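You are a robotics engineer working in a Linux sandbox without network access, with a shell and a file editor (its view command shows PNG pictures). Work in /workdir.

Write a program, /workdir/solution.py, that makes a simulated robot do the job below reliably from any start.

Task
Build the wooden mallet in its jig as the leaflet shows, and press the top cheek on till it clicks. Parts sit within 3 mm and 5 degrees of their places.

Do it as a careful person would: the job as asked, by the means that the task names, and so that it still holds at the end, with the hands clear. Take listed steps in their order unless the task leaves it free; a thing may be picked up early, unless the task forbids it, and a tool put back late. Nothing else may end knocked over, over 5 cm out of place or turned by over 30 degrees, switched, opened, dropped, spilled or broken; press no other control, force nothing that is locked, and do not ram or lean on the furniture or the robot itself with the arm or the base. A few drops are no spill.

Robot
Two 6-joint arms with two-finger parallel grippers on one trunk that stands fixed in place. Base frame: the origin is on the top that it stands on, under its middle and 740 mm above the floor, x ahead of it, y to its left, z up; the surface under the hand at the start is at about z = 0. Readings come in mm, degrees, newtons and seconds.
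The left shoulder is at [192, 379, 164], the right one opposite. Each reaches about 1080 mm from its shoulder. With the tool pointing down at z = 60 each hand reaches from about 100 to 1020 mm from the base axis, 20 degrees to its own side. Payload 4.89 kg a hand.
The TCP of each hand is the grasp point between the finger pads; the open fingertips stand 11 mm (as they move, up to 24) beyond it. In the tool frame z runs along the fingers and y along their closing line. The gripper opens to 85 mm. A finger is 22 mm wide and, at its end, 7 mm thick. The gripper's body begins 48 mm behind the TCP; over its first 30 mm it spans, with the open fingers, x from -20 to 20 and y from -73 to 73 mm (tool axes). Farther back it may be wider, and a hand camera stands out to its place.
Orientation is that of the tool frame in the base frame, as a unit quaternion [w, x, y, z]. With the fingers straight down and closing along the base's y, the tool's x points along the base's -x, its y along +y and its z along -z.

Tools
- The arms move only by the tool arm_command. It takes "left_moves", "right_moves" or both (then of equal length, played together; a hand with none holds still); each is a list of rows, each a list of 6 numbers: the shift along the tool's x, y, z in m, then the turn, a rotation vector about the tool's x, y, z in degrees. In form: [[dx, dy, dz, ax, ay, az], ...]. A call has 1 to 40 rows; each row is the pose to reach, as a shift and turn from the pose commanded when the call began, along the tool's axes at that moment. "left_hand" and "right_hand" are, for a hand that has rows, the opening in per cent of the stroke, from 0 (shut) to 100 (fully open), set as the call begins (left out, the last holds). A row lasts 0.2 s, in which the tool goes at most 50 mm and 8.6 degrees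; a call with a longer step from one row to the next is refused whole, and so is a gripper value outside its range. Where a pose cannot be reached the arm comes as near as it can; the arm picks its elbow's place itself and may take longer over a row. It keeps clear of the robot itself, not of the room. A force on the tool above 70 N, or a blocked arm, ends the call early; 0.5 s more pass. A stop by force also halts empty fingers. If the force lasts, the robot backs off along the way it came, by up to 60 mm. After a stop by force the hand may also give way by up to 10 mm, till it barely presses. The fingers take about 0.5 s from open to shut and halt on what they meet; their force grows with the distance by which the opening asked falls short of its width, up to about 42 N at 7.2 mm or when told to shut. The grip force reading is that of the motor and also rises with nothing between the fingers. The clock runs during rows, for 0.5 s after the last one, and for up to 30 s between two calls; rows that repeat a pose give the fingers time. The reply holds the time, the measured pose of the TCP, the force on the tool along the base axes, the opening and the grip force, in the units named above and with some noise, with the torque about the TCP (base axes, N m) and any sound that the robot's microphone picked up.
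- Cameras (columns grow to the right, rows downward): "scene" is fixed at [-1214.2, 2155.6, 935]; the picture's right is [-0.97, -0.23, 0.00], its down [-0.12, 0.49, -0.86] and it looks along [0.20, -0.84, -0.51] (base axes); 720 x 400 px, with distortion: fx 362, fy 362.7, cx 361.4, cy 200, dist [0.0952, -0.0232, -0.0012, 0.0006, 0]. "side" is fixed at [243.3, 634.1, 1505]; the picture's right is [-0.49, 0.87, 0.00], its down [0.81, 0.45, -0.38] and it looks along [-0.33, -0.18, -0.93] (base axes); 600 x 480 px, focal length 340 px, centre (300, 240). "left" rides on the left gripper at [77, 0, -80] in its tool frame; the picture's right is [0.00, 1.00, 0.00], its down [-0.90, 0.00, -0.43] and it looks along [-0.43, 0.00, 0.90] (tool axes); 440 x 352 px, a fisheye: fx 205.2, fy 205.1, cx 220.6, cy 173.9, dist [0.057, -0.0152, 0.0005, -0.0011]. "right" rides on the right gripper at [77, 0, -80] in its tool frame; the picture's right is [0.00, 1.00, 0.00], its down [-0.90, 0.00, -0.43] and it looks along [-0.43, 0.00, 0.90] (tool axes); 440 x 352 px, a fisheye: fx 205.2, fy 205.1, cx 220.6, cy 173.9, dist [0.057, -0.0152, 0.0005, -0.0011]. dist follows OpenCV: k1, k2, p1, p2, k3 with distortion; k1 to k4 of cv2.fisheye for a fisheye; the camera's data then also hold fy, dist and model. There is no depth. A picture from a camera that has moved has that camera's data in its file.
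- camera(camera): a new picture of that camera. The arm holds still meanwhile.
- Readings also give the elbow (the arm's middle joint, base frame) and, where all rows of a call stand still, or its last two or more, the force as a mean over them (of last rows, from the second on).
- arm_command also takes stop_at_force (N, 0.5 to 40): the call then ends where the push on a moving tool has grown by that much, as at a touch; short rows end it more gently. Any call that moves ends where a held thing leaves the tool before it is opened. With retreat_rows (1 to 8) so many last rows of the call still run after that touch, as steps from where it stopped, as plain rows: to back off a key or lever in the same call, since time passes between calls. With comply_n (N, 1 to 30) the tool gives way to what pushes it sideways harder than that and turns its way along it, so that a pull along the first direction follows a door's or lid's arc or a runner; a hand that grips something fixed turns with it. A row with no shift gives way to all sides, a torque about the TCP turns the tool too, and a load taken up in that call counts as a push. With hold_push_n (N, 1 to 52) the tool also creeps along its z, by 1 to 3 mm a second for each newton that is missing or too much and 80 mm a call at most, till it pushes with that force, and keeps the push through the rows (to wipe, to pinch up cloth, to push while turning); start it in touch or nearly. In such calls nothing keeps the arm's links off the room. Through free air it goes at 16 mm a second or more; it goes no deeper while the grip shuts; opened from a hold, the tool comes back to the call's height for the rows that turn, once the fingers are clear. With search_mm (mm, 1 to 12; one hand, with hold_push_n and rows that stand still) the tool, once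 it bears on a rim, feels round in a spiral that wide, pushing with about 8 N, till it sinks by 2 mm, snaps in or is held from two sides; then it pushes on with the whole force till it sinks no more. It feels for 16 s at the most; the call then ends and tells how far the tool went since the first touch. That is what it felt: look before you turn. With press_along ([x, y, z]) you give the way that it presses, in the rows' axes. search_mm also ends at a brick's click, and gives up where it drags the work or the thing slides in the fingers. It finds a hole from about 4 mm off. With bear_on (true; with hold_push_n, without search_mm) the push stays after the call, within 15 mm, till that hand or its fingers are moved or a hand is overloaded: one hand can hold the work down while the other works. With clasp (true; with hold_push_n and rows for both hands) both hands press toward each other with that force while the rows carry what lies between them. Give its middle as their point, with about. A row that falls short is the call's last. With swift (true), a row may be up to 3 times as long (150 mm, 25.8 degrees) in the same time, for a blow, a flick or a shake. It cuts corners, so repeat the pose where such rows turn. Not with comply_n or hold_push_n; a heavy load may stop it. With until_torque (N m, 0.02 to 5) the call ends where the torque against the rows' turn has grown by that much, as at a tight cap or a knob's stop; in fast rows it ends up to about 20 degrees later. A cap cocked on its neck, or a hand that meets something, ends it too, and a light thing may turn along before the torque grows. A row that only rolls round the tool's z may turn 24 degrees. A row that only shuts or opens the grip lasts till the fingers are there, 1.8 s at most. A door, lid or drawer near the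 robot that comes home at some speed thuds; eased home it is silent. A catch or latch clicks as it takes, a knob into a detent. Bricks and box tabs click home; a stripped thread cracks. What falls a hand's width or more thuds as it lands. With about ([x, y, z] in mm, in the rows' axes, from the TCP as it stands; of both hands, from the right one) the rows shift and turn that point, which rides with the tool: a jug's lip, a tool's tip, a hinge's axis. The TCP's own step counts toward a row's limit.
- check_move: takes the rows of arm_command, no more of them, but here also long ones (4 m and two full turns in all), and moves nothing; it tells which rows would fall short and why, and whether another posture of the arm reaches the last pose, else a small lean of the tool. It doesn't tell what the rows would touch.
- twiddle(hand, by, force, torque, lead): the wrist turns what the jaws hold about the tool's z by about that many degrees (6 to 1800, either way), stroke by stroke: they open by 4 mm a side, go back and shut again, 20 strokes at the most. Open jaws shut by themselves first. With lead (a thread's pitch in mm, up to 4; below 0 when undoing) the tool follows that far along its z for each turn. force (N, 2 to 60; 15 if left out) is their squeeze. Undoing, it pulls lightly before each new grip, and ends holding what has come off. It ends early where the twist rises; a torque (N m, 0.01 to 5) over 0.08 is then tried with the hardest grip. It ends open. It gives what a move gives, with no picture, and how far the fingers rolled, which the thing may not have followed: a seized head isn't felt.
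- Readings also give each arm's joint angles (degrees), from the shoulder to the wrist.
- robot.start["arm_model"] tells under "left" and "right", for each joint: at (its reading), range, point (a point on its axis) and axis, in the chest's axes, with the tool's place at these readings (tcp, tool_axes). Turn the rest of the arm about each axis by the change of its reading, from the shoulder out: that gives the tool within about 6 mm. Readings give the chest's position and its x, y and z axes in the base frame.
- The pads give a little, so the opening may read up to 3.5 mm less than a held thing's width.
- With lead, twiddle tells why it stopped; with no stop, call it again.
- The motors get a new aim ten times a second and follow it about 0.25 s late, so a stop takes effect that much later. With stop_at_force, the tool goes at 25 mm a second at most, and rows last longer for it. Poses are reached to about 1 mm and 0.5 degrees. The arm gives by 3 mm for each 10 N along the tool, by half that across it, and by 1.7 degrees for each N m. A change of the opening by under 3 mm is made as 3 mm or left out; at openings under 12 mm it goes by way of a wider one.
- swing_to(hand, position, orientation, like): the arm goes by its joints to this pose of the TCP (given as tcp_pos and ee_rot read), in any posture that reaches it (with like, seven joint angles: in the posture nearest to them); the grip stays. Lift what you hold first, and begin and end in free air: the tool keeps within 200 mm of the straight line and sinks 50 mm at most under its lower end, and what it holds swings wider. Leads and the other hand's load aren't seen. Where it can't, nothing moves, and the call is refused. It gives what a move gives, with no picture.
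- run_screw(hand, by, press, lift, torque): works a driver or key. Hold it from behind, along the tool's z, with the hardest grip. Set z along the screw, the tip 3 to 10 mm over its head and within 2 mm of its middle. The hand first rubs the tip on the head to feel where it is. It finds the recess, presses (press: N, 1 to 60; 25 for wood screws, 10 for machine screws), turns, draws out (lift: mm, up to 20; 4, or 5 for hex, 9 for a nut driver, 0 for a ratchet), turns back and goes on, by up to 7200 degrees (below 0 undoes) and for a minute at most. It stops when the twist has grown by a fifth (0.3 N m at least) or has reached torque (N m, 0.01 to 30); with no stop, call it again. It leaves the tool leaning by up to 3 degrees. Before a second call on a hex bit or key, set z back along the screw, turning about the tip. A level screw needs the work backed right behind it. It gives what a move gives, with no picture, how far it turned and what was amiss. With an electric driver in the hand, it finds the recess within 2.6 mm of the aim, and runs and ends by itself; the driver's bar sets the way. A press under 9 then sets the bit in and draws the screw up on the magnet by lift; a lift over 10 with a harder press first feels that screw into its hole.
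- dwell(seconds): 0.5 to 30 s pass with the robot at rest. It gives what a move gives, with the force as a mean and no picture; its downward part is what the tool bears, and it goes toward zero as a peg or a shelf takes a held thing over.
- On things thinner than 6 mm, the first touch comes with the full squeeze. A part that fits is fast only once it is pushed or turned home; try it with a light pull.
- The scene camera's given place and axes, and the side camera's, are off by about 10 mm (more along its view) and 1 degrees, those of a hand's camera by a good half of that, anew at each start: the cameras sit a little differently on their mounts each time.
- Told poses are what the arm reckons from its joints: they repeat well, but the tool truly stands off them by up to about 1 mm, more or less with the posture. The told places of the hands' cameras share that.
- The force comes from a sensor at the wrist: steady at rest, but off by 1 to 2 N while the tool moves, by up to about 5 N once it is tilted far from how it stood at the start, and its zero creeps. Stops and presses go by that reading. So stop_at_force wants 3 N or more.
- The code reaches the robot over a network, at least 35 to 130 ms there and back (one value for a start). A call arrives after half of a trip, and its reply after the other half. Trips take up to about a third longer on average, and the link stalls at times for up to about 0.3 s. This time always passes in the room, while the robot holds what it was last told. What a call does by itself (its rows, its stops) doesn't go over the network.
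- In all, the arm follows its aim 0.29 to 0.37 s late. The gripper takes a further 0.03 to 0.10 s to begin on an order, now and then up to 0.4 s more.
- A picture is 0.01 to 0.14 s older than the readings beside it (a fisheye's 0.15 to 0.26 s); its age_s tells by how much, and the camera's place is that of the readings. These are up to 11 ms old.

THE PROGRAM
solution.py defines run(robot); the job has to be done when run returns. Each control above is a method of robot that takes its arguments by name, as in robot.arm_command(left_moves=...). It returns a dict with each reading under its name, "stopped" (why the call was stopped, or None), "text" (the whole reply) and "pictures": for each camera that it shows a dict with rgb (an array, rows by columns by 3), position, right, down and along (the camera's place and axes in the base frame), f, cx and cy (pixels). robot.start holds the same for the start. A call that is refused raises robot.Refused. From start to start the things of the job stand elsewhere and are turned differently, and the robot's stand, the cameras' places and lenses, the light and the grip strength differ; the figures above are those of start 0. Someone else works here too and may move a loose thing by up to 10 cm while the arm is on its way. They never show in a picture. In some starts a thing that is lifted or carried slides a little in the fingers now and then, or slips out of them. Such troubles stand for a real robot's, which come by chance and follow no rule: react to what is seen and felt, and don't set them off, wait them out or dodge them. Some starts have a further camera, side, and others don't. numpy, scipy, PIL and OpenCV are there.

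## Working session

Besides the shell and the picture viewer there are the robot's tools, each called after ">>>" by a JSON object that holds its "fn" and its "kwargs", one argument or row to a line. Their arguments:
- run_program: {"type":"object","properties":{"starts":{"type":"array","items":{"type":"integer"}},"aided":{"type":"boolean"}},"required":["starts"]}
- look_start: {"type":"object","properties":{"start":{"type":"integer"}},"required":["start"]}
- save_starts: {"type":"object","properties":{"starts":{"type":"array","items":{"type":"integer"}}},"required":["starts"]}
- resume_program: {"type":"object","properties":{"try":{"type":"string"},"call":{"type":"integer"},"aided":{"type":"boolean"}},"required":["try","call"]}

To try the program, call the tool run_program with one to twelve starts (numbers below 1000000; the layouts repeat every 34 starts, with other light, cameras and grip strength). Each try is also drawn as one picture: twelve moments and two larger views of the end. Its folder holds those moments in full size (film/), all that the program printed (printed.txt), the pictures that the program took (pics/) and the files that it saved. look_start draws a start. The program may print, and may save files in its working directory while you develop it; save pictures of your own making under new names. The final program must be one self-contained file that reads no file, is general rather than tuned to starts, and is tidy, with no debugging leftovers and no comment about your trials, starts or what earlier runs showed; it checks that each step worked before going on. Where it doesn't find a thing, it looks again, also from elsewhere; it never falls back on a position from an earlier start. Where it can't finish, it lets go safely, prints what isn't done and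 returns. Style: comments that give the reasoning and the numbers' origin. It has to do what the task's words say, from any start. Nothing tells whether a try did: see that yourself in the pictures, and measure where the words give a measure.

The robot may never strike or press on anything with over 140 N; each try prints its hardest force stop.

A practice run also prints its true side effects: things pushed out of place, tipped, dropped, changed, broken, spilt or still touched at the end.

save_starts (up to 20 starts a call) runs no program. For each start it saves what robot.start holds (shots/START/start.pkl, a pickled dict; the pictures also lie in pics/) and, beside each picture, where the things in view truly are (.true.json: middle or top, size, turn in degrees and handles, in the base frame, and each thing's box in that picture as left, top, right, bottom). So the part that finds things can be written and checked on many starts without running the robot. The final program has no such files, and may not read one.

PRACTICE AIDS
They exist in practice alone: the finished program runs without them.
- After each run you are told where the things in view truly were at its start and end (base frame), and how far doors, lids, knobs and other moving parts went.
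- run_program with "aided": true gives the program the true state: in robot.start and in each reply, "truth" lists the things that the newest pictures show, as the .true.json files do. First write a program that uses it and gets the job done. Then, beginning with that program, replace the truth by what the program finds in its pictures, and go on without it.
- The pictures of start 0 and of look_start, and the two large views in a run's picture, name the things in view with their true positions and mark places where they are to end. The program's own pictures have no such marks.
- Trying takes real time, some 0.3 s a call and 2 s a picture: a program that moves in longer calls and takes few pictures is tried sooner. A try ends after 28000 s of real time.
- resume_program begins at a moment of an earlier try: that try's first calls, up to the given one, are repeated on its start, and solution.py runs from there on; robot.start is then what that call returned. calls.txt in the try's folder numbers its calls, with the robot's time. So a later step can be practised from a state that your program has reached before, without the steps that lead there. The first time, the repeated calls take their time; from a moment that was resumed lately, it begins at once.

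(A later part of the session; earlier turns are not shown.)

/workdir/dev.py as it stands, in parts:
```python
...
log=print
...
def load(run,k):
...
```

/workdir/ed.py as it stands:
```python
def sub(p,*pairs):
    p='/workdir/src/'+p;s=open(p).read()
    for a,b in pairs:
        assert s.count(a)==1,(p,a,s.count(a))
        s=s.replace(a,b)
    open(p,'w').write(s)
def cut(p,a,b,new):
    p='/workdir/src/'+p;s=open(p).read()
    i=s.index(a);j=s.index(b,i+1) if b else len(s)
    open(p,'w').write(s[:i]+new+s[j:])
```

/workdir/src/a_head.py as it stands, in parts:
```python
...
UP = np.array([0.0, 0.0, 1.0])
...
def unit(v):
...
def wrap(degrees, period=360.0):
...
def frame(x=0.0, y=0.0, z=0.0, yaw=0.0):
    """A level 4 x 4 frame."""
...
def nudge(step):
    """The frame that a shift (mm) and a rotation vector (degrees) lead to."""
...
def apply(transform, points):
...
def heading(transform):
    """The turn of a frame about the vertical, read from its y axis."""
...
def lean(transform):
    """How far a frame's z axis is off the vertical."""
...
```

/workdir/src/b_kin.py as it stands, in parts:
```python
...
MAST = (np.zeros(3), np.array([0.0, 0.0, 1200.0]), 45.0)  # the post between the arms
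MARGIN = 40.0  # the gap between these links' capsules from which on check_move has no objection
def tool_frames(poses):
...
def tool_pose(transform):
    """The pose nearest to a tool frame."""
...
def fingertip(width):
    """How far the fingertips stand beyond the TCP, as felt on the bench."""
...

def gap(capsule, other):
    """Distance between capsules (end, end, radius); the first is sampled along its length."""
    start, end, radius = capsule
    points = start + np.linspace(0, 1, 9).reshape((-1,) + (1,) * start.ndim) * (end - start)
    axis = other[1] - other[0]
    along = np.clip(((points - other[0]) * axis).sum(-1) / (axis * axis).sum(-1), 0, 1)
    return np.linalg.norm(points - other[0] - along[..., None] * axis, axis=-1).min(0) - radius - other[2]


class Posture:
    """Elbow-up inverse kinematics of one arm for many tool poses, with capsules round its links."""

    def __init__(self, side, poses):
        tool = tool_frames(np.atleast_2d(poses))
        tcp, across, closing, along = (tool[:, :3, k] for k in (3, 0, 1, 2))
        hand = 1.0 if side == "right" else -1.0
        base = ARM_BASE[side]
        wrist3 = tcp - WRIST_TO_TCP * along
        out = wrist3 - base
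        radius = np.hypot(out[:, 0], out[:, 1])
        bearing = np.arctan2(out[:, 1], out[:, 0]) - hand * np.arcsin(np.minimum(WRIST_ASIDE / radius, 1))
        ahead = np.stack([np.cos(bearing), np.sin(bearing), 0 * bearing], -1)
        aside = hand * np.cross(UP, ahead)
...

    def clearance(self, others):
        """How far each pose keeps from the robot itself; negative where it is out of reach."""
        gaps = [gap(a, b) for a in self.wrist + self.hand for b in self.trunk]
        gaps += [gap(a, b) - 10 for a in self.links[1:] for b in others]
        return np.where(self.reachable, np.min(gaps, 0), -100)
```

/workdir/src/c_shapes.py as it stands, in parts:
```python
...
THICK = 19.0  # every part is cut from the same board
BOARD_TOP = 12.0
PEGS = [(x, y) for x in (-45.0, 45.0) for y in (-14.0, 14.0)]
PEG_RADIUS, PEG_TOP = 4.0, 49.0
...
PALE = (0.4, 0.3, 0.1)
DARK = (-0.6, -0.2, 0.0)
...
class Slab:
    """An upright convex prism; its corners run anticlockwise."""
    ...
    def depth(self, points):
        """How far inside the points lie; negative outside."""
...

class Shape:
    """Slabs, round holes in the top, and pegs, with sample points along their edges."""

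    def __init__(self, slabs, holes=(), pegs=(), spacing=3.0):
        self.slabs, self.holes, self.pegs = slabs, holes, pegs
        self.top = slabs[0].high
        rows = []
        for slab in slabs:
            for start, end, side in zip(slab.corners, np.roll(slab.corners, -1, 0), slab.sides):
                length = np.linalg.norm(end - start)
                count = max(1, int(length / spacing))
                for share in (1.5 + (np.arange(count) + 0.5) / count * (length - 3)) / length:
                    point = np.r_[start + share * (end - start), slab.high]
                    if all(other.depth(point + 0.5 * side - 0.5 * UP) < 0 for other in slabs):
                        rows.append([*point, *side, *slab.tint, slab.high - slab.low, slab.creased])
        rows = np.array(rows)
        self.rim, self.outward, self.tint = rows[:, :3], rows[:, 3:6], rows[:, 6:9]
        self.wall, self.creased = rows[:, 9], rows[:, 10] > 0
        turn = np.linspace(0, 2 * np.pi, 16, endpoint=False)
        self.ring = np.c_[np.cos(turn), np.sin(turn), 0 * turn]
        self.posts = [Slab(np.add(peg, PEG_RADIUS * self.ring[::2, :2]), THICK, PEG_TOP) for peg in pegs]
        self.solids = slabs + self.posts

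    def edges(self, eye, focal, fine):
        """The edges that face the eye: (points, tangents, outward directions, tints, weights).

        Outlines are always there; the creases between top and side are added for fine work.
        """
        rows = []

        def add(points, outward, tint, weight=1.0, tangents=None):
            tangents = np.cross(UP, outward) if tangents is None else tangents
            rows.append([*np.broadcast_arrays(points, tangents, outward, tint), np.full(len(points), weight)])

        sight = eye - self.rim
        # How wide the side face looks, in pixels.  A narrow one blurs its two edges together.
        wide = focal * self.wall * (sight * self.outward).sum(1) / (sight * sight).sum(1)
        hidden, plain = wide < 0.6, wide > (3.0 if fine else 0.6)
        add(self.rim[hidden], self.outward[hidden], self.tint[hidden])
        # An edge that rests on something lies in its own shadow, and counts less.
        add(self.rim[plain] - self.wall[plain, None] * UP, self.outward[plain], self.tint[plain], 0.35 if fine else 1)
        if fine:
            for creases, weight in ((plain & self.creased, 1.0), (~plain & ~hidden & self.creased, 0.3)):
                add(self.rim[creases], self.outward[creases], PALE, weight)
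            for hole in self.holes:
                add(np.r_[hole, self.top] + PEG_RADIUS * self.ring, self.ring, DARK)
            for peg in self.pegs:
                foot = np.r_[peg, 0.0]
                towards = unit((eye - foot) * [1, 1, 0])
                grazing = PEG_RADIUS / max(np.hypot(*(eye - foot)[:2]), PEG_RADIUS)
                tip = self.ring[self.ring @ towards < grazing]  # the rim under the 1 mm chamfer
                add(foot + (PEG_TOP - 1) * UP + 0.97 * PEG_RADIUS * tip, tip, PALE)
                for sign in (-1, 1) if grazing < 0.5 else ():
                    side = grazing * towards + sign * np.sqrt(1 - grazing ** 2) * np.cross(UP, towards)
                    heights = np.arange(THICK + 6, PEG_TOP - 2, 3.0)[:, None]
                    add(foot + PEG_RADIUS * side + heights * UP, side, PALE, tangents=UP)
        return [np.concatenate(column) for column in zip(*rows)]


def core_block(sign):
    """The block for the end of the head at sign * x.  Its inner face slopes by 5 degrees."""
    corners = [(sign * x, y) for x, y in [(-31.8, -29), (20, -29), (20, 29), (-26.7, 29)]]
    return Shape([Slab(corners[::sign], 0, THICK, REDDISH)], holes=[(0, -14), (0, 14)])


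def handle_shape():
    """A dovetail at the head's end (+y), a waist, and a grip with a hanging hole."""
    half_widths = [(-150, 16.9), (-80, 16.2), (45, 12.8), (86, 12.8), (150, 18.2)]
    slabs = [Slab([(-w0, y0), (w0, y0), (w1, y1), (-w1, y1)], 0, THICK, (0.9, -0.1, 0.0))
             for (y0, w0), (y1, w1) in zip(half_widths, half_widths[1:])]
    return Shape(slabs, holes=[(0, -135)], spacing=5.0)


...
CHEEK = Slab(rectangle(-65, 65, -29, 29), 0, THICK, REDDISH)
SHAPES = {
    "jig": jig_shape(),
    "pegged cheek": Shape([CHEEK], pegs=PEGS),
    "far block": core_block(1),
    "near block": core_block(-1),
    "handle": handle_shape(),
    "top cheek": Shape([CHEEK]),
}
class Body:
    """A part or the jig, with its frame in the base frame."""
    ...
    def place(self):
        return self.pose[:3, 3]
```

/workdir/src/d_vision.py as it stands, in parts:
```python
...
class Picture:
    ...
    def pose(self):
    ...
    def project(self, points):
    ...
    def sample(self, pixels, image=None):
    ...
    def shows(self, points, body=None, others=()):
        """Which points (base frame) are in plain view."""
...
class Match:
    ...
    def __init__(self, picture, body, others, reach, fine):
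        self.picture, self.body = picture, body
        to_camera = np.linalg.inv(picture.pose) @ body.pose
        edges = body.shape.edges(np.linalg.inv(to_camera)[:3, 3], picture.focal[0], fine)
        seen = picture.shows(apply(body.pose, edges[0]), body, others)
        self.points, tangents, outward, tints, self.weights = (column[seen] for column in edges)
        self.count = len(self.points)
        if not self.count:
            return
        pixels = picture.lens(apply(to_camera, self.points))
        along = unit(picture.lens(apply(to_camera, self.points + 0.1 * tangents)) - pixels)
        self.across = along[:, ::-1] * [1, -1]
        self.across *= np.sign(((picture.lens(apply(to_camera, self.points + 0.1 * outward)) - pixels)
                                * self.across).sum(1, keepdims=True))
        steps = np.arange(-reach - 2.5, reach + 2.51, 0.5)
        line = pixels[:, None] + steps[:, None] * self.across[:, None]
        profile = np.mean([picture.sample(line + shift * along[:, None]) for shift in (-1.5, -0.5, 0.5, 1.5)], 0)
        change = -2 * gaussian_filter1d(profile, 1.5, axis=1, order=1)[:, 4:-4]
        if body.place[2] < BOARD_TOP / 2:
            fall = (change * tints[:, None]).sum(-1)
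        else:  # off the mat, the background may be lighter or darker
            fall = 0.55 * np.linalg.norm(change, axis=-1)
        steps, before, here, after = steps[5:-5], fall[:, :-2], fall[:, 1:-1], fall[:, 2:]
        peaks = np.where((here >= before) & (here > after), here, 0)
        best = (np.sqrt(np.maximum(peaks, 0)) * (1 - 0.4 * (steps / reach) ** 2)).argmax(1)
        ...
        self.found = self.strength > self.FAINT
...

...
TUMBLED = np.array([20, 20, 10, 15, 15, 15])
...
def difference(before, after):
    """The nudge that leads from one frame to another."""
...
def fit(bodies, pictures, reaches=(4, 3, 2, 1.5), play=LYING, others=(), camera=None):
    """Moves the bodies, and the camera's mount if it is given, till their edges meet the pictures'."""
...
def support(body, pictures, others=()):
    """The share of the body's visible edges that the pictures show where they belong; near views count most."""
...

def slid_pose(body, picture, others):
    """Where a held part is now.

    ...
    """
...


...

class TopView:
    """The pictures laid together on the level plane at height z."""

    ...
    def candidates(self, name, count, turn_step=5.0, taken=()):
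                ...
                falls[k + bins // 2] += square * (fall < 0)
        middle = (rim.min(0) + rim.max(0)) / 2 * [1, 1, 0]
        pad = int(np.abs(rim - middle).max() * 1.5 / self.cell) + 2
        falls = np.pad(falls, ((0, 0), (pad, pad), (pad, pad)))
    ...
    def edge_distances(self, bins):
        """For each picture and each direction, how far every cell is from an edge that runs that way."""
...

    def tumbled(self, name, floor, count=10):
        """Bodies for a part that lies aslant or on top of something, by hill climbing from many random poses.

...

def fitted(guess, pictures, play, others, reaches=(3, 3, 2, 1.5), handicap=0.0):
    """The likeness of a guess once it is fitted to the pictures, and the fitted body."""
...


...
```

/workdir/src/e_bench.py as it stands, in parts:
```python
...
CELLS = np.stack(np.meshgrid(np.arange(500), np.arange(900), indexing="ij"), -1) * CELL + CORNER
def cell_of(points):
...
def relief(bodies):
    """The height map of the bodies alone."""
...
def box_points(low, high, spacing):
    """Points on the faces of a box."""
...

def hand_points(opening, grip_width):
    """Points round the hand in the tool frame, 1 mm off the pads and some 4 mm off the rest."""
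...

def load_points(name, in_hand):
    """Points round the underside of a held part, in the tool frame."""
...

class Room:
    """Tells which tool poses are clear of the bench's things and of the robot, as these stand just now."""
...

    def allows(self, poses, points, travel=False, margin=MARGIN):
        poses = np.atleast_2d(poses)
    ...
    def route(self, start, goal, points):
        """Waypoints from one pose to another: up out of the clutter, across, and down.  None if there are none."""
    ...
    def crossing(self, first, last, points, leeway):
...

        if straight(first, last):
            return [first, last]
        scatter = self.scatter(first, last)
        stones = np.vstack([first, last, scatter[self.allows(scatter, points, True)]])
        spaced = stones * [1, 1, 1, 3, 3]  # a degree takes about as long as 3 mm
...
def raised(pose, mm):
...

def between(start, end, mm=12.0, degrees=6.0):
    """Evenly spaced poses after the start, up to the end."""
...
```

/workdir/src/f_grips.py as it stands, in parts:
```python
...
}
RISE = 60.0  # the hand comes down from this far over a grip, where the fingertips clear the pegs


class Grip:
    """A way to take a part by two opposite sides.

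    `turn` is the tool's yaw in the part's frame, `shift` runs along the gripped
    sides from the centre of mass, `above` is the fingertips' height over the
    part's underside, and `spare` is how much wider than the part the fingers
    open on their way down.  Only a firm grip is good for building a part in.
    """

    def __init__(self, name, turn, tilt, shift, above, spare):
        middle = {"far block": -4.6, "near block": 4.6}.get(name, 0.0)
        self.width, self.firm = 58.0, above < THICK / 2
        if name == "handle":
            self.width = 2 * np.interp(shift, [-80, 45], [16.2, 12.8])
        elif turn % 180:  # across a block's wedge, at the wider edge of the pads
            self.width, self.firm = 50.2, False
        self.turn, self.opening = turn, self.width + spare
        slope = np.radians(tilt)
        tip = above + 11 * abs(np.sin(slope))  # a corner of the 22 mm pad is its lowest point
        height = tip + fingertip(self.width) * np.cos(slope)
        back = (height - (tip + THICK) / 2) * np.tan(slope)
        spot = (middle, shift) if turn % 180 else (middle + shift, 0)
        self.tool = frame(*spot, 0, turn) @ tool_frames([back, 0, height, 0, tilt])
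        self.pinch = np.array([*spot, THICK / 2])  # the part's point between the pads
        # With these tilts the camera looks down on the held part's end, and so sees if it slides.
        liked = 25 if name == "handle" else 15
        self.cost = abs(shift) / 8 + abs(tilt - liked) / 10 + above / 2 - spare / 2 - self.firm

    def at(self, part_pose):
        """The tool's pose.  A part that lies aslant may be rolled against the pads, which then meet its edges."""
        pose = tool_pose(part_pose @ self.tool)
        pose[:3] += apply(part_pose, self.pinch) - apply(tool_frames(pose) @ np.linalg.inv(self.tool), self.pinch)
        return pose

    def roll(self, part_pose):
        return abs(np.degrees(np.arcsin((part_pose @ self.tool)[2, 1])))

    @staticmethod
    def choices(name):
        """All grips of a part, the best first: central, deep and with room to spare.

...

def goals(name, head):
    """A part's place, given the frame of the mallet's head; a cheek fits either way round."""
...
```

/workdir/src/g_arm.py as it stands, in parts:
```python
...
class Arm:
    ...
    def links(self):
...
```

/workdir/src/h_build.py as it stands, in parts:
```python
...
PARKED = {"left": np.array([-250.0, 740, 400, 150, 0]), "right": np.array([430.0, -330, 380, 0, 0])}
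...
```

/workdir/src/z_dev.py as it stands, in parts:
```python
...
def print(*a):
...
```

```bash
cd /workdir; cp -r src /tmp/src_v12; cat > /tmp/e.py <<'EOF'
from ed import *
# ---- shapes
cut('c_shapes.py','class Shape:','            for peg in self.pegs:','''class Shape:
    """Slabs, round holes (x, y, z) in their faces, and pegs, with sample points along their edges."""

    def __init__(self, slabs, holes=(), pegs=(), spacing=3.0):
        self.slabs, self.holes, self.pegs = slabs, np.reshape(holes, (-1, 3)), pegs
        self.top = slabs[0].high
        rows = []
        for slab in slabs:
            for start, end, side in zip(slab.corners, np.roll(slab.corners, -1, 0), slab.sides):
                length = np.linalg.norm(end - start)
                count = max(1, int(length / spacing))
                for share in (1.5 + (np.arange(count) + 0.5) / count * (length - 3)) / length:
                    point = np.r_[start + share * (end - start), slab.high]
                    if all(other.depth(point + 0.5 * side - 0.5 * UP) < 0 for other in slabs):
                        rows.append([*point, *side, *slab.tint, slab.high - slab.low, slab.creased])
        rows = np.array(rows)
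        self.rim, self.outward, self.tint = rows[:, :3], rows[:, 3:6], rows[:, 6:9]
        self.wall, self.creased = rows[:, 9], rows[:, 10] > 0
        corners = cv2.convexHull(np.vstack([slab.corners for slab in slabs]).astype(np.float32))[:, 0]
        self.corners = np.c_[corners, np.zeros(len(corners))]
        self.middle = (self.corners.min(0) + self.corners.max(0) + self.top * UP) / 2
        turn = np.linspace(0, 2 * np.pi, 16, endpoint=False)
        self.ring = np.c_[np.cos(turn), np.sin(turn), 0 * turn]
        self.posts = [Slab(np.add(peg, PEG_RADIUS * self.ring[::2, :2]), THICK, PEG_TOP) for peg in pegs]
        self.solids = slabs + self.posts

    def edges(self, eye, focal, fine, upended):
        """The edges that face the eye: (points, tangents, outward directions, tints, weights).

        Outlines are always there; the creases between face and side are added for fine work.
        """
        rows = []

        def add(points, outward, tint, weight=1.0, tangents=None):
            tangents = np.cross(UP, outward) if tangents is None else tangents
            rows.append([*np.broadcast_arrays(points, tangents, outward, tint), np.full(len(points), weight)])

        near, far = self.rim, self.rim - self.wall[:, None] * UP
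        if eye[2] < self.top / 2:
            near, far = far, near
        sight = eye - near
        # How wide the side face looks, in pixels.  A narrow one blurs its two edges together.
        wide = focal * self.wall * (sight * self.outward).sum(1) / (sight * sight).sum(1)
        hidden, plain = wide < 0.6, wide > (3.0 if fine else 0.6)
        add(near[hidden], self.outward[hidden], self.tint[hidden])
        # An edge that rests on something lies in its own shadow, and counts less.
        add(far[plain], self.outward[plain], self.tint[plain], 0.35 if fine and not upended else 1)
        for corner in self.corners if upended else ():
            add(corner + np.arange(2, THICK, 3)[:, None] * UP, unit(corner), PALE, tangents=UP)
        if fine:
            for creases, weight in ((plain & self.creased, 1.0), (~plain & ~hidden & self.creased, 0.3)):
                add(near[creases], self.outward[creases], PALE, weight * (0.5 if upended else 1))
            for hole in self.holes:
                if hole[2] == near[0, 2] and abs(unit(eye - hole)[2]) > 0.4:
                    add(hole + PEG_RADIUS * self.ring, self.ring, DARK)
''')
sub('c_shapes.py',('holes=[(0, -14), (0, 14)]','holes=[(0, y, z) for y in (-14, 14) for z in (0, THICK)]'),
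('holes=[(0, -135)]','holes=[(0, -135, 0), (0, -135, THICK)]'),
('"top cheek": Shape([CHEEK]),','"top cheek": Shape([CHEEK], holes=[(x, y, 0) for x, y in PEGS]),'),
('''        return self.pose[:3, 3]
''','''        return self.pose[:3, 3]

    @property
    def centre(self):
        return apply(self.pose, self.shape.middle)

    @property
    def upended(self):
        """Whether it stands on an edge, more or less, rather than lies on a face."""
        return 50 < lean(self.pose) < 130

    def twins(self):
        """The part turned about its middle in the ways that leave its outline almost the same."""
        spins = (0, 90, 180, 270) if "block" in self.name else (0, 180)
        middle = frame(*self.shape.middle)
        return [Body(self.name, self.pose @ middle @ nudge([0, 0, 0, 0, flip, 0]) @ frame(yaw=spin) @ np.linalg.inv(middle))
                for flip in (0, 180) for spin in spins]
'''))
# ---- vision
sub('d_vision.py',('picture.focal[0], fine)','picture.focal[0], fine, body.upended)'),
('if body.place[2] < BOARD_TOP / 2:','if body.place[2] < BOARD_TOP / 2 and lean(body.pose) < 10:'),
('''        middle = (rim.min(0) + rim.max(0)) / 2 * [1, 1, 0]
''','''        middle = shape.middle * [1, 1, 0]
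'''))
cut('d_vision.py','def slid_pose(body, picture, others):','class TopView:','''def slid_pose(body, pinch, picture, others):
    """(support, pose) of a part that is held at its point `pinch`.

    Between the pads it can slide, mostly downwards and by some 6 mm at a time, and pitch.  A close fit
    catches about half of that, so it is started from a grid of such slides.
    """
    across = np.rint(picture.tool[:3, 1] @ body.pose[:3, :3])
    along = unit(np.cross(across, body.pose[2, :3]))
    down = np.cross(across, along)
    play = np.r_[3.5 - 2.5 * abs(across), 0.4 + 3.6 * abs(across)]
    trials = []
    for shifts, pitches in (((0, -3.5, 3.5), (0, -7, 7)), ((0, -5, 5), (-14, 14, -21, 21, -28, 28))):
        for shift, drop, pitch in itertools.product(shifts, (0, 5, 10), pitches):
            slide = nudge(np.r_[pinch + shift * along + drop * down, pitch * across]) @ frame(*-pinch)
            trial = Body(body.name, body.pose @ slide)
            fit([trial], [picture], (3, 2, 1.5), play, others)
            # Of two that fit alike, the smaller slide is the likelier.
            change = difference(body.pose, trial.pose)
            trials.append((support(trial, [picture], others) - 0.004 * np.linalg.norm(change), trial.pose))
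        best = max(trials, key=lambda trial: trial[0])
        if best[0] > 0.65:
            break
    return best


def contrast(body, pictures, spots, beside, others):
    """How much brighter the spots are than the points beside them on a face; None if that is not in view."""
    spots, beside = apply(body.pose, spots), apply(body.pose, beside)
    ratios, weights = [], []
    for picture in pictures:
        seen = picture.shows(spots, None, [b for b in others if b is not body]) & picture.shows(beside, body, others)
        seen &= abs(unit(picture.pose[:3, 3] - beside) @ body.pose[:3, 2]) > 0.3
        if seen.any():
            one, other = (picture.sample(picture.project(points[seen])) @ PALE + 3 for points in (spots, beside))
            ratios.append(np.median(np.log(one / other)))
            weights.append(np.linalg.norm(picture.pose[:3, 3] - body.place) ** -4)
    return np.exp(np.average(ratios, weights=weights)) if ratios else None


def likeness(body, pictures, others=()):
    """The edge support, cut down where holes or pegs belie the body's name or the way up that it lies."""
    score, holes = support(body, pictures, others), body.shape.holes
    tests = [(holes, holes + [9, 0, 0], [0.9, 0.7])] if len(holes) else []
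    if "cheek" in body.name:
        tips, feet = np.c_[PEGS, [PEG_TOP - 2] * 4], np.c_[PEGS, [THICK] * 4]
        tests.append((tips, feet * [0.5, 1, 1], [1.2, 1.5] if body.shape.pegs else [1.5, 1.2]))
        if not body.shape.pegs:
            tests.append((feet, feet + [9, 0, 0], [0.55, 0.75]))
    for spots, beside, (wrong, right) in tests:
        ratio = contrast(body, pictures, spots, beside, others)
        if ratio is not None:
            score *= np.interp((ratio - wrong) / (right - wrong), [0, 1], [0.4, 1])
    return score


''')
cut('d_vision.py','    def tumbled(self, name','def fitted(guess','''    def tumbled(self, name, floor, count=5):
        """Bodies for a part that has fallen any way up, by hill climbing from many random poses.

        `floor` gives the height of what is known to lie under some points.
        """
        shape, bins, random = SHAPES[name], 12, np.random.default_rng(0)
        spots, faces, sides = shape.skeleton()
        vectors = np.float32([spots, faces, sides, np.cross(faces, sides)]).reshape(-1, 3)
        distances, limit = self.edge_distances(bins), np.array(self.weight.shape) - 1

        def scores(centres, turns, blur):
            spot, face, side, tangent = np.split(vectors @ np.float32(turns).transpose(0, 2, 1), 4, axis=1)
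            spot += np.float32(centres[:, None])
            total = 0
            for eye, distance in zip(np.float32(self.eyes), distances):
                sight = eye - spot
                slant = sight[..., :2] / sight[..., 2:]
                cells = np.rint((eye[:2] + slant * (self.z - eye[2]) - self.origin) / self.cell).astype(int)
                cells = np.clip(cells, 0, limit)
                run = tangent[..., :2] - tangent[..., 2:] * slant
                way = np.rint((np.arctan2(run[..., 1], run[..., 0]) / np.pi + 0.5) * bins).astype(int) % bins
                # An edge is an outline if one of its faces is in view, and a fainter crease if both are.
                facing = sum(np.einsum("ijk,ijk->ij", normal, sight) > 0 for normal in (face, side))
                weight = np.float32([0, 1, 0.5])[facing] * np.minimum(np.hypot(run[..., 0], run[..., 1]), 1)
                nearness = 1 / (1 + (distance[way, cells[..., 0], cells[..., 1]] / blur) ** 2)
                total += (weight * nearness).sum(1) / weight.sum(1)
            sunk = np.maximum(floor(spot) - spot[..., 2] - 3, 0).mean(1)
            return total / len(self.eyes) - 0.05 * sunk

        # Degrees about each axis that move the outline about as far as a shift by a millimetre.
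        step = np.minimum(70 / np.linalg.norm(np.cross(spots[:, None], np.eye(3)), axis=-1).max(0), 4) * [1, 1, 0.7]

        def jiggled(turns, mm):
            noise = random.normal(size=(len(turns), 3)) * step * mm
            return turns @ Rotation.from_rotvec(noise, degrees=True).as_matrix()

        cells = np.argwhere(self.depth > 4)
        if not len(cells):
            return []
        # The guesses rest on what is under them: on a face, a long edge or an end, give or take a slant.
        stances = [(0, 0), (0, 0), (90, 0)] + ([] if name == "handle" else [(0, 90)])
        batches = []
        for tip, roll in stances * 12:
            rest = Rotation.from_euler("yx", [tip, roll], degrees=True).as_matrix()
            spin = Rotation.from_rotvec(random.uniform(0, 7, (5000, 1)) * UP).as_matrix()
            turns = jiggled(spin @ rest, random.uniform(0, 12, (5000, 1)))
            centres = np.c_[self.origin + self.cell * cells[random.integers(len(cells), size=5000)], np.zeros(5000)]
            placed = centres[:, None] + spots @ turns.transpose(0, 2, 1)
            centres[:, 2] = np.sort(floor(placed) - placed[..., 2], 1)[:, -3] + random.exponential(5, 5000)
            batches.append((centres, turns, scores(centres, turns, 5)))
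        centres, turns, merit = (np.concatenate(column) for column in zip(*batches))
        for keep, blur in zip((1200, 800, 500, 400, 300, 200, 150, 100, 100), (5, 4, 4, 3, 3, 2.5, 2, 2, 2)):
            parents = np.repeat(merit.argsort()[-keep:], 24)
            mm = blur * np.tile(np.linspace(0, 0.8, 24), keep)[:, None]
            centres = centres[parents] + random.normal(size=(len(mm), 3)) * [1, 1, 2] * mm
            turns = jiggled(turns[parents], mm)
            merit = scores(centres, turns, blur)
            best = 24 * np.arange(keep) + merit.reshape(keep, 24).argmax(1)
            centres, turns, merit = centres[best], turns[best], merit[best]
        bodies = []
        for index in (-merit).argsort():
            body = Body(name, frame(*centres[index] - turns[index] @ shape.middle))
            body.pose[:3, :3] = turns[index]
            if all(abs(difference(twin.pose, other.pose)).max() > 10 for twin in body.twins() for other in bodies):
                bodies.append(body)
        return bodies[:count]


''')
sub('c_shapes.py',('''        return [np.concatenate(column) for column in zip(*rows)]
''','''        return [np.concatenate(column) for column in zip(*rows)]

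    def skeleton(self):
        """A few points on each of a part's twelve edges, from its middle, and the normals of the faces that meet there."""
        rows = [(corner + THICK / 2 * UP, np.sign(corner) * [1, 0, 0], np.sign(corner) * [0, 1, 0]) for corner in self.corners]
        for way in np.unique(np.rint(self.outward), axis=0):
            along = np.flatnonzero(self.outward @ way > 0.9)
            count = 2 + min(len(along) // 12, 3)
            for index in along[((np.arange(count) + 0.5) / count * len(along)).astype(int)]:
                rows += [(self.rim[index], UP, self.outward[index]), (self.rim[index] - THICK * UP, -UP, self.outward[index])]
        spots, faces, sides = np.array(rows).transpose(1, 0, 2)
        return spots - self.middle, faces, sides
'''))
EOF
./py /tmp/e.py; cat > t9.py <<'EOF'
from t6 import *
def truth_off(p,b):
    T=p.truth;T=T['things'] if isinstance(T,dict) else T
    c=apply(b.pose,(0,0,24.5)) if b.shape.pegs else b.centre
    t=min(T,key=lambda t:np.linalg.norm(np.array(t['centre'])-c))
    return (np.array(t['centre'])-c).round(),t['tilt']
def trial(run,ks,name,top_n=3):
    L=[load(run,k) for k in ks];P=[p for p,_ in L];B=L[-1][1];B.pop(name,None);known=list(B.values())
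    x,y=[np.mean([p.pose[i,3] for p in P]) for i in (0,1)]
    t=time.time();top=TopView(P,30,((x-250,x+250),(y-250,y+250)),2);fl=relief(known)
    G=top.tumbled(name,lambda q:fl[cell_of(q)]);t1=time.time()
    R=sorted([(*fitted(tw,P,TUMBLED,known),i) for i,g in enumerate(G) for tw in g.twins()],key=lambda r:-r[0])
    print(run,name,f'{t1-t:.1f}s {time.time()-t1:.1f}s')
    for s,b,i in R[:top_n]:print(f'  {s:.2f} #{i}',b.centre.round(),round(heading(b.pose)),round(lean(b.pose)),*truth_off(P[-1],b))
    return P,R
if __name__=='__main__':
    trial('011_start2',range(81,86),'far block');trial('012_start3',range(54,59),'handle');trial('012_start4',range(140,145),'top cheek')
EOF
python3 t9.py
```

```text
011_start2 far block 6.3s 4.9s
  0.79 #1 [314. 626.  26.] -44 28 [-0.  0. -2.] 28
  0.79 #4 [314. 626.  26.] -44 28 [-0.  0. -2.] 28
  0.70 #1 [315. 625.  25.] 135 150 [-1.  1. -1.] 28
012_start3 handle 5.4s 3.0s
  0.92 #1 [404. 357.  17.] -10 103 [-3.  2.  1.] 90
  0.92 #0 [404. 357.  17.] -10 103 [-3.  2.  1.] 90
  0.92 #3 [404. 357.  17.] -10 103 [-3.  2.  1.] 90
012_start4 top cheek 7.2s 3.6s
  0.85 #0 [162. 547.  29.] -95 91 [-1.  1.  0.] 90
  0.85 #0 [162. 547.  29.] 85 91 [-1.  1.  0.] 90
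  0.85 #0 [162. 547.  29.] -95 89 [-1.  1.  0.] 90
```

```bash
cd /workdir; cat > /tmp/t.py <<'EOF'
from dev import *
def dist(poses,load):
    P=Posture('left',poses);T=tool_frames(poses);pl=load@T[:,:3,:3].transpose(0,2,1)+T[:,None,:3,3];o=[]
    for a,b,r in P.trunk:
        ax=(b-a)[:,None];s=np.clip(((pl-a[:,None])*ax).sum(-1)/(ax*ax).sum(-1),0,1)
        o.append((np.linalg.norm(pl-a[:,None]-s[...,None]*ax,axis=-1)-r).min())
    return np.array(o)
for run,k,e in (('012_start6',39,19),('012_start2',118,11),('012_start4',139,11),('012_start5',48,19),('012_start10',46,19),('012_start2',71,19)):
    p,B=load(run,k);b=B[p.held];ih=np.linalg.inv(p.tool)@b.pose
    pts=np.vstack([hand_points(p.width,p.width),load_points(b.name,ih)])
    room=Room('left',np.zeros(CELLS.shape[:2],np.float32),[x for x in B.values() if x is not b],Posture('right',PARKED['right']).links)
    for g in goals(b.name,B['jig'].pose):
        q=raised(tool_pose(g@np.linalg.inv(ih)),e+25);w=room.route(tool_pose(p.tool),q,pts)
        if w is None:continue
        ps=np.vstack([between(*l) for l in zip(w,w[1:])]);rim=b.shape.rim
        ld=apply(ih,np.vstack([rim,rim*[1,1,0]]))
        print(run,b.name,len(w),q.round(),dist(ps,ld),dist(q[None],ld),Posture('left',ps).clearance([MAST]).min().round())
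EOF
./py /tmp/t.py
```

```text
012_start6 handle 4 [271. 459. 104.  90.  25.] [59.87 13.95 29.08] [136.79  26.91  48.86] 50.0
012_start2 top cheek 4 [279. 564. 112.  -0.  30.] [ 21.65  57.48 108.28] [128.76 137.62 178.36] 60.0
012_start4 top cheek 4 [296. 565. 112.   0.  36.] [-9.9  35.96 63.76] [129.46 140.87 187.03] 44.0
012_start5 handle 4 [271. 460. 105.  90.  25.] [136.8   26.96  48.92] [136.8   26.96  48.92] 50.0
012_start10 handle 5 [272. 460. 105.  90.  25.] [136.54  26.81  48.74] [136.54  26.81  48.74] 51.0
012_start2 handle 6 [272. 460. 104.  90.  25.] [137.07  27.16  49.17] [137.07  27.16  49.17] 50.0
```

```bash
cd /workdir; cat > /tmp/e.py <<'EOF'
from ed import *
cut('b_kin.py','def gap(capsule, other):','class Posture:','''def distance(points, capsule):
    """The least distance, over the points' first axis, to the skin of a capsule (end, end, radius)."""
    start, end, radius = capsule
    axis = end - start
    along = np.clip(((points - start) * axis).sum(-1) / (axis * axis).sum(-1), 0, 1)
    return np.linalg.norm(points - start - along[..., None] * axis, axis=-1).min(0, initial=1000) - radius


def gap(capsule, other):
    return distance(np.linspace(capsule[0], capsule[1], 9), other) - capsule[2]


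''')
cut('b_kin.py','    def clearance(self, others):',None,'''    def clearance(self, others, load):
        """How far each pose keeps from the robot itself; negative where it is out of reach.

        The robot knows nothing of the load (points in the tool frame), for which 22 mm count as the full margin.
        """
        gaps = [gap(a, b) for a in self.wrist + self.hand for b in self.trunk]
        gaps += [gap(a, b) - 10 for a in self.links[1:] for b in others]
        gaps += [distance(self.place(load).swapaxes(0, 1), b) + MARGIN - 22 for b in self.trunk]
        return np.where(self.reachable, np.min(gaps, 0), -100)

    def place(self, points):
        return points @ self.tools[:, :3, :3].transpose(0, 2, 1) + self.tools[:, None, :3, 3]
''')
sub('b_kin.py',('''        tool = tool_frames(np.atleast_2d(poses))
        tcp, across, closing, along = (tool[:, :3, k]''','''        self.tools = tool_frames(np.atleast_2d(poses))
        tcp, across, closing, along = (self.tools[:, :3, k]'''))
cut('e_bench.py','def hand_points(opening','class Room:','''class Outline:
    """Points in the tool frame round the hand, 1 mm off the pads and some 4 mm off the rest, and round its load."""

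    def __init__(self, opening, grip_width, shape=None, in_hand=None):
        tip, half = fingertip(grip_width), opening / 2
        finger = np.vstack([box_points((-12, half, tip - 18), (12, half + 8, tip), 6),
                            box_points((-14, half, tip - 42), (14, half + 15, tip - 18), 10),
                            box_points((-18, half, -65), (18, half + 35, tip - 42), 12)])
        self.load = np.zeros((0, 3))
        if shape:
            rim = np.vstack([shape.rim[::3], shape.corners]) * [1, 1, 0]
            tips = np.reshape([(x, y, PEG_TOP) for x, y in shape.pegs], (-1, 3))
            self.load = apply(in_hand, np.vstack([rim + UP, rim + THICK * UP, tips]))
        self.points = np.vstack([finger, finger * [1, -1, 1], self.load,
                                 box_points((-24, -74, -100), (24, 74, -62), 16),
                                 box_points((-24, -30, -62), (24, 30, -44), 12),
                                 box_points((-44, -48, -160), (44, 48, -76), 22),
                                 box_points((44, -26, -125), (102, 26, -66), 18)])  # the camera


''')
cut('e_bench.py','    def allows(self, poses','        if straight(first, last):','''    def allows(self, poses, outline, travel=False, margin=MARGIN):
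        posture = Posture(self.side, poses)
        clear = posture.clearance(self.others, outline.load) > margin
        placed = posture.place(outline.points)[clear]
        clear[clear] = (placed[..., 2] > (self.roomy if travel else self.tight)[cell_of(placed)]).all(1)
        for start, end, radius in posture.forearm + posture.wrist:
            skin = np.linspace(start, end, 5)[:, :, None] + (radius + 8) * self.AROUND
            clear &= (skin[..., 2] > self.roomy[cell_of(skin)]).all((0, 2))
        return clear

    def route(self, start, goal, outline):
        """Waypoints from one pose to another: up out of the clutter, across, and down.  None if there are none."""
        ends = []
        for pose in (start, goal):
            # With the yaw counted from the arm's bearing, no leg runs into the end of the last joint's range.
            bearing = Posture(self.side, pose).bearing[0]
            column = raised(np.r_[pose[:3], bearing + wrap(pose[3] - bearing), pose[4]], np.arange(0, 400, 8))
            roomy = self.allows(column, outline, True, 0)
            column = column[:roomy.argmax() + 1]
            gaps = Posture(self.side, column).clearance(self.others, outline.load)
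            # The arm may begin a little inside its margin.
            if not roomy.any() or gaps.min() < min(MARGIN - 2, gaps[0] - 4 if pose is start else MARGIN):
                return None
            ends.append((column, gaps[-1]))
        (up, first_gap), (down, last_gap) = ends
        # Rising meets nothing on the bench, but coming down may.
        if not self.allows(down, outline, margin=0).all():
            return None
        across = self.crossing(up[-1], down[-1], outline, (first_gap, last_gap))
        return [*across, down[0]] if across else None

    def crossing(self, first, last, outline, end_gaps):
        """The shortest chain of straight legs over a random scatter of clear poses; low ones are preferred."""
        def straight(one, other):
            # Corners are cut here too, so the margin grows by 12 mm away from the ends.
            poses = between(one, other)
            margins = [gap - 2 + np.linalg.norm(poses - end, axis=1) / 10 for end, gap in zip((first, last), end_gaps)]
            return self.allows(poses, outline, True, np.minimum(np.minimum(*margins), MARGIN + 12)).all()

''')
sub('e_bench.py',('self.allows(scatter, points, True)','self.allows(scatter, outline, True, MARGIN + 14)'),('mm=12.0, degrees=6.0','mm=12.0, degrees=4.0'))
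cut('f_grips.py','class Grip:','def goals(name','''class Grip:
    """A way to take a part by two opposite sides.

    `tool` is the tool's frame in the part's, and `pinch` the part's point between the pads.  `spare` is how much
    wider than the part the fingers open on their way down.  Only a firm grip is good for building a part in.
    `stance` is how the part is set down on the mat, in the frame that it has when it lies flat there.
    """

    def __init__(self, tool, pinch, width, spare, cost, firm=False, stance=np.eye(4)):
        self.tool, self.pinch, self.stance = tool, np.asarray(pinch, float), stance
        self.width, self.opening, self.cost, self.firm = width, width + spare, cost - spare / 2 - firm, firm

    def at(self, part_pose):
        """The tool's pose.  A part that lies aslant may be rolled against the pads, which then meet its edges."""
        pose = tool_pose(part_pose @ self.tool)
        pose[:3] += apply(part_pose, self.pinch) - apply(tool_frames(pose) @ np.linalg.inv(self.tool), self.pinch)
        return pose

    def roll(self, part_pose):
        return abs(np.degrees(np.arcsin((part_pose @ self.tool)[2, 1])))


def flat_grips(name):
    """The grips of a part that lies the right way up.  Central and deep ones cost least.

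    The shallow ones keep the fingertips over the jig's board, for a part that lies close beside it.
    """
    turns, shifts = {"pegged cheek": ((0, 180), (0, -12, 12, -24, 24)),
                     "top cheek": ((0, 180), (0, -15, 15, -30, 30)),
                     "handle": ((90, 270), (0, -20, 20, -40, 40, -60))}.get(name, ((0, 90, 180, 270), (0, -8, 8)))
    middle = {"far block": -4.6, "near block": 4.6}.get(name, 0.0)  # the centre of mass
    # With these tilts the camera looks down on the held part's end, and so sees if it slides.
    liked = 25 if name == "handle" else 15
    grips = []
    for turn, tilt, shift, above, spare in itertools.product(turns, (0, 8, 15, 20, 25, 30, 36, -8, -15), shifts,
                                                             (3, 7, BOARD_TOP + 2), (14, 8)):
        width, firm = 58.0, above < THICK / 2
        if name == "handle":
            width = 2 * np.interp(shift, [-80, 45], [16.2, 12.8])
        elif turn % 180:  # across a block's wedge, at the wider edge of the pads
            width, firm = 50.2, False
        slope = np.radians(tilt)
        tip = above + 11 * abs(np.sin(slope))  # a corner of the 22 mm pad is its lowest point
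        height = tip + fingertip(width) * np.cos(slope)
        back = (height - (tip + THICK) / 2) * np.tan(slope)
        spot = (middle, shift) if turn % 180 else (middle + shift, 0)
        tool = frame(*spot, 0, turn) @ tool_frames([back, 0, height, 0, tilt])
        cost = abs(shift) / 8 + abs(tilt - liked) / 10 + above / 2
        grips.append(Grip(tool, (*spot, THICK / 2), width, spare, cost, firm))
    return grips


def righting_grips(body):
    """Grips with which a fallen part is stood on an edge, to be tipped on to its underside from there.

    One that is on edge already is taken by its faces.  One that is upside down is taken by its sides with the
    wrist leaning back by some 25 degrees, and is then swung through a right angle.
    """
    shape, grips = body.shape, []
    feet = np.array([(1.0, 0, 0), (-1, 0, 0), (0, 1, 0), (0, -1, 0)])
    if body.upended:
        feet = feet[[(feet @ body.pose[2, :3]).argmin()]]
    elif "block" not in body.name:
        feet = feet[:2]
    for foot in feet:
        edge = frame(*(shape.corners @ foot).max() * foot)
        stance = edge @ nudge([0, 0, 0, *90 * np.cross(UP, foot)]) @ np.linalg.inv(edge)
        centre, facing = apply(stance, shape.middle), np.degrees(np.arctan2(foot[1], foot[0]))
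        if body.upended:
            width, depth = THICK, 9
            ways = [(centre + (centre[2] - 9) * UP + shift * np.cross(UP, foot), facing + turn, tilt, abs(shift) + abs(tilt))
                    for shift in (0, -15, 15) for turn in (90, 270) for tilt in (0, 15, -15, 30, -30, 45)]
        else:
            width, depth = (58.0 if foot[0] else 50.2), 1.5
            ways = [(centre + shift * UP, facing + 180, tilt, shift + abs(tilt - 65))
                    for shift in (0, 8, 16) for tilt in (55, 60, 65, 72, 80)]
        for (pinch, yaw, tilt, cost), spare in itertools.product(ways, (24, 14, 8)):
            tool = tool_frames([*pinch, yaw, tilt]) @ frame(z=depth - fingertip(width))
            back = np.linalg.inv(stance)
            grips.append(Grip(back @ tool, apply(back, pinch), width, spare, cost / 8, stance=stance))
    return grips


def usable(room, grips, part_pose, setting_down=False, margin=MARGIN + 1):
    """Those of the grips with which the hand can come down on a part at this pose."""
    clear = np.zeros(len(grips), bool)
    for size in {(grip.opening, grip.width) for grip in grips}:
        chosen = [k for k, grip in enumerate(grips) if (grip.opening, grip.width) == size]
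        poses = np.array([grips[k].at(part_pose @ grips[k].stance if setting_down else part_pose) for k in chosen])
        outline = Outline(*size)
        low = room.allows(poses, outline, margin=margin)
        low[low] = room.allows(raised(poses[low], RISE), outline, margin=margin)
        clear[chosen] = low
    return [grip for grip, fine in zip(grips, clear) if fine]


def passable(room, body, grip, target, hover):
    """Whether there is a way to lift the part in this grip, and to carry it to so far over the target pose."""
    outline = Outline(grip.width, grip.width, body.shape, np.linalg.inv(grip.tool))
    start, goal = raised(grip.at(body.pose), LIFT), raised(grip.at(target), hover)
    return (Posture(room.side, [start, goal]).clearance(room.others, outline.load).min() > MARGIN
            and room.route(start, goal, outline) is not None)


''')
sub('f_grips.py',('''clear the pegs
''','''clear the pegs
LIFT = 25.0  # a part is lifted this far, over the flat ones, and is lowered gently from as far over what it will meet
'''))
EOF
./py /tmp/e.py; sed -n '/^class Builder/,$p' src/h_build.py | head -5
```

```text
class Builder(Workshop):
    """Carries out the leaflet's steps."""

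    def build(self):
        self.survey()
```

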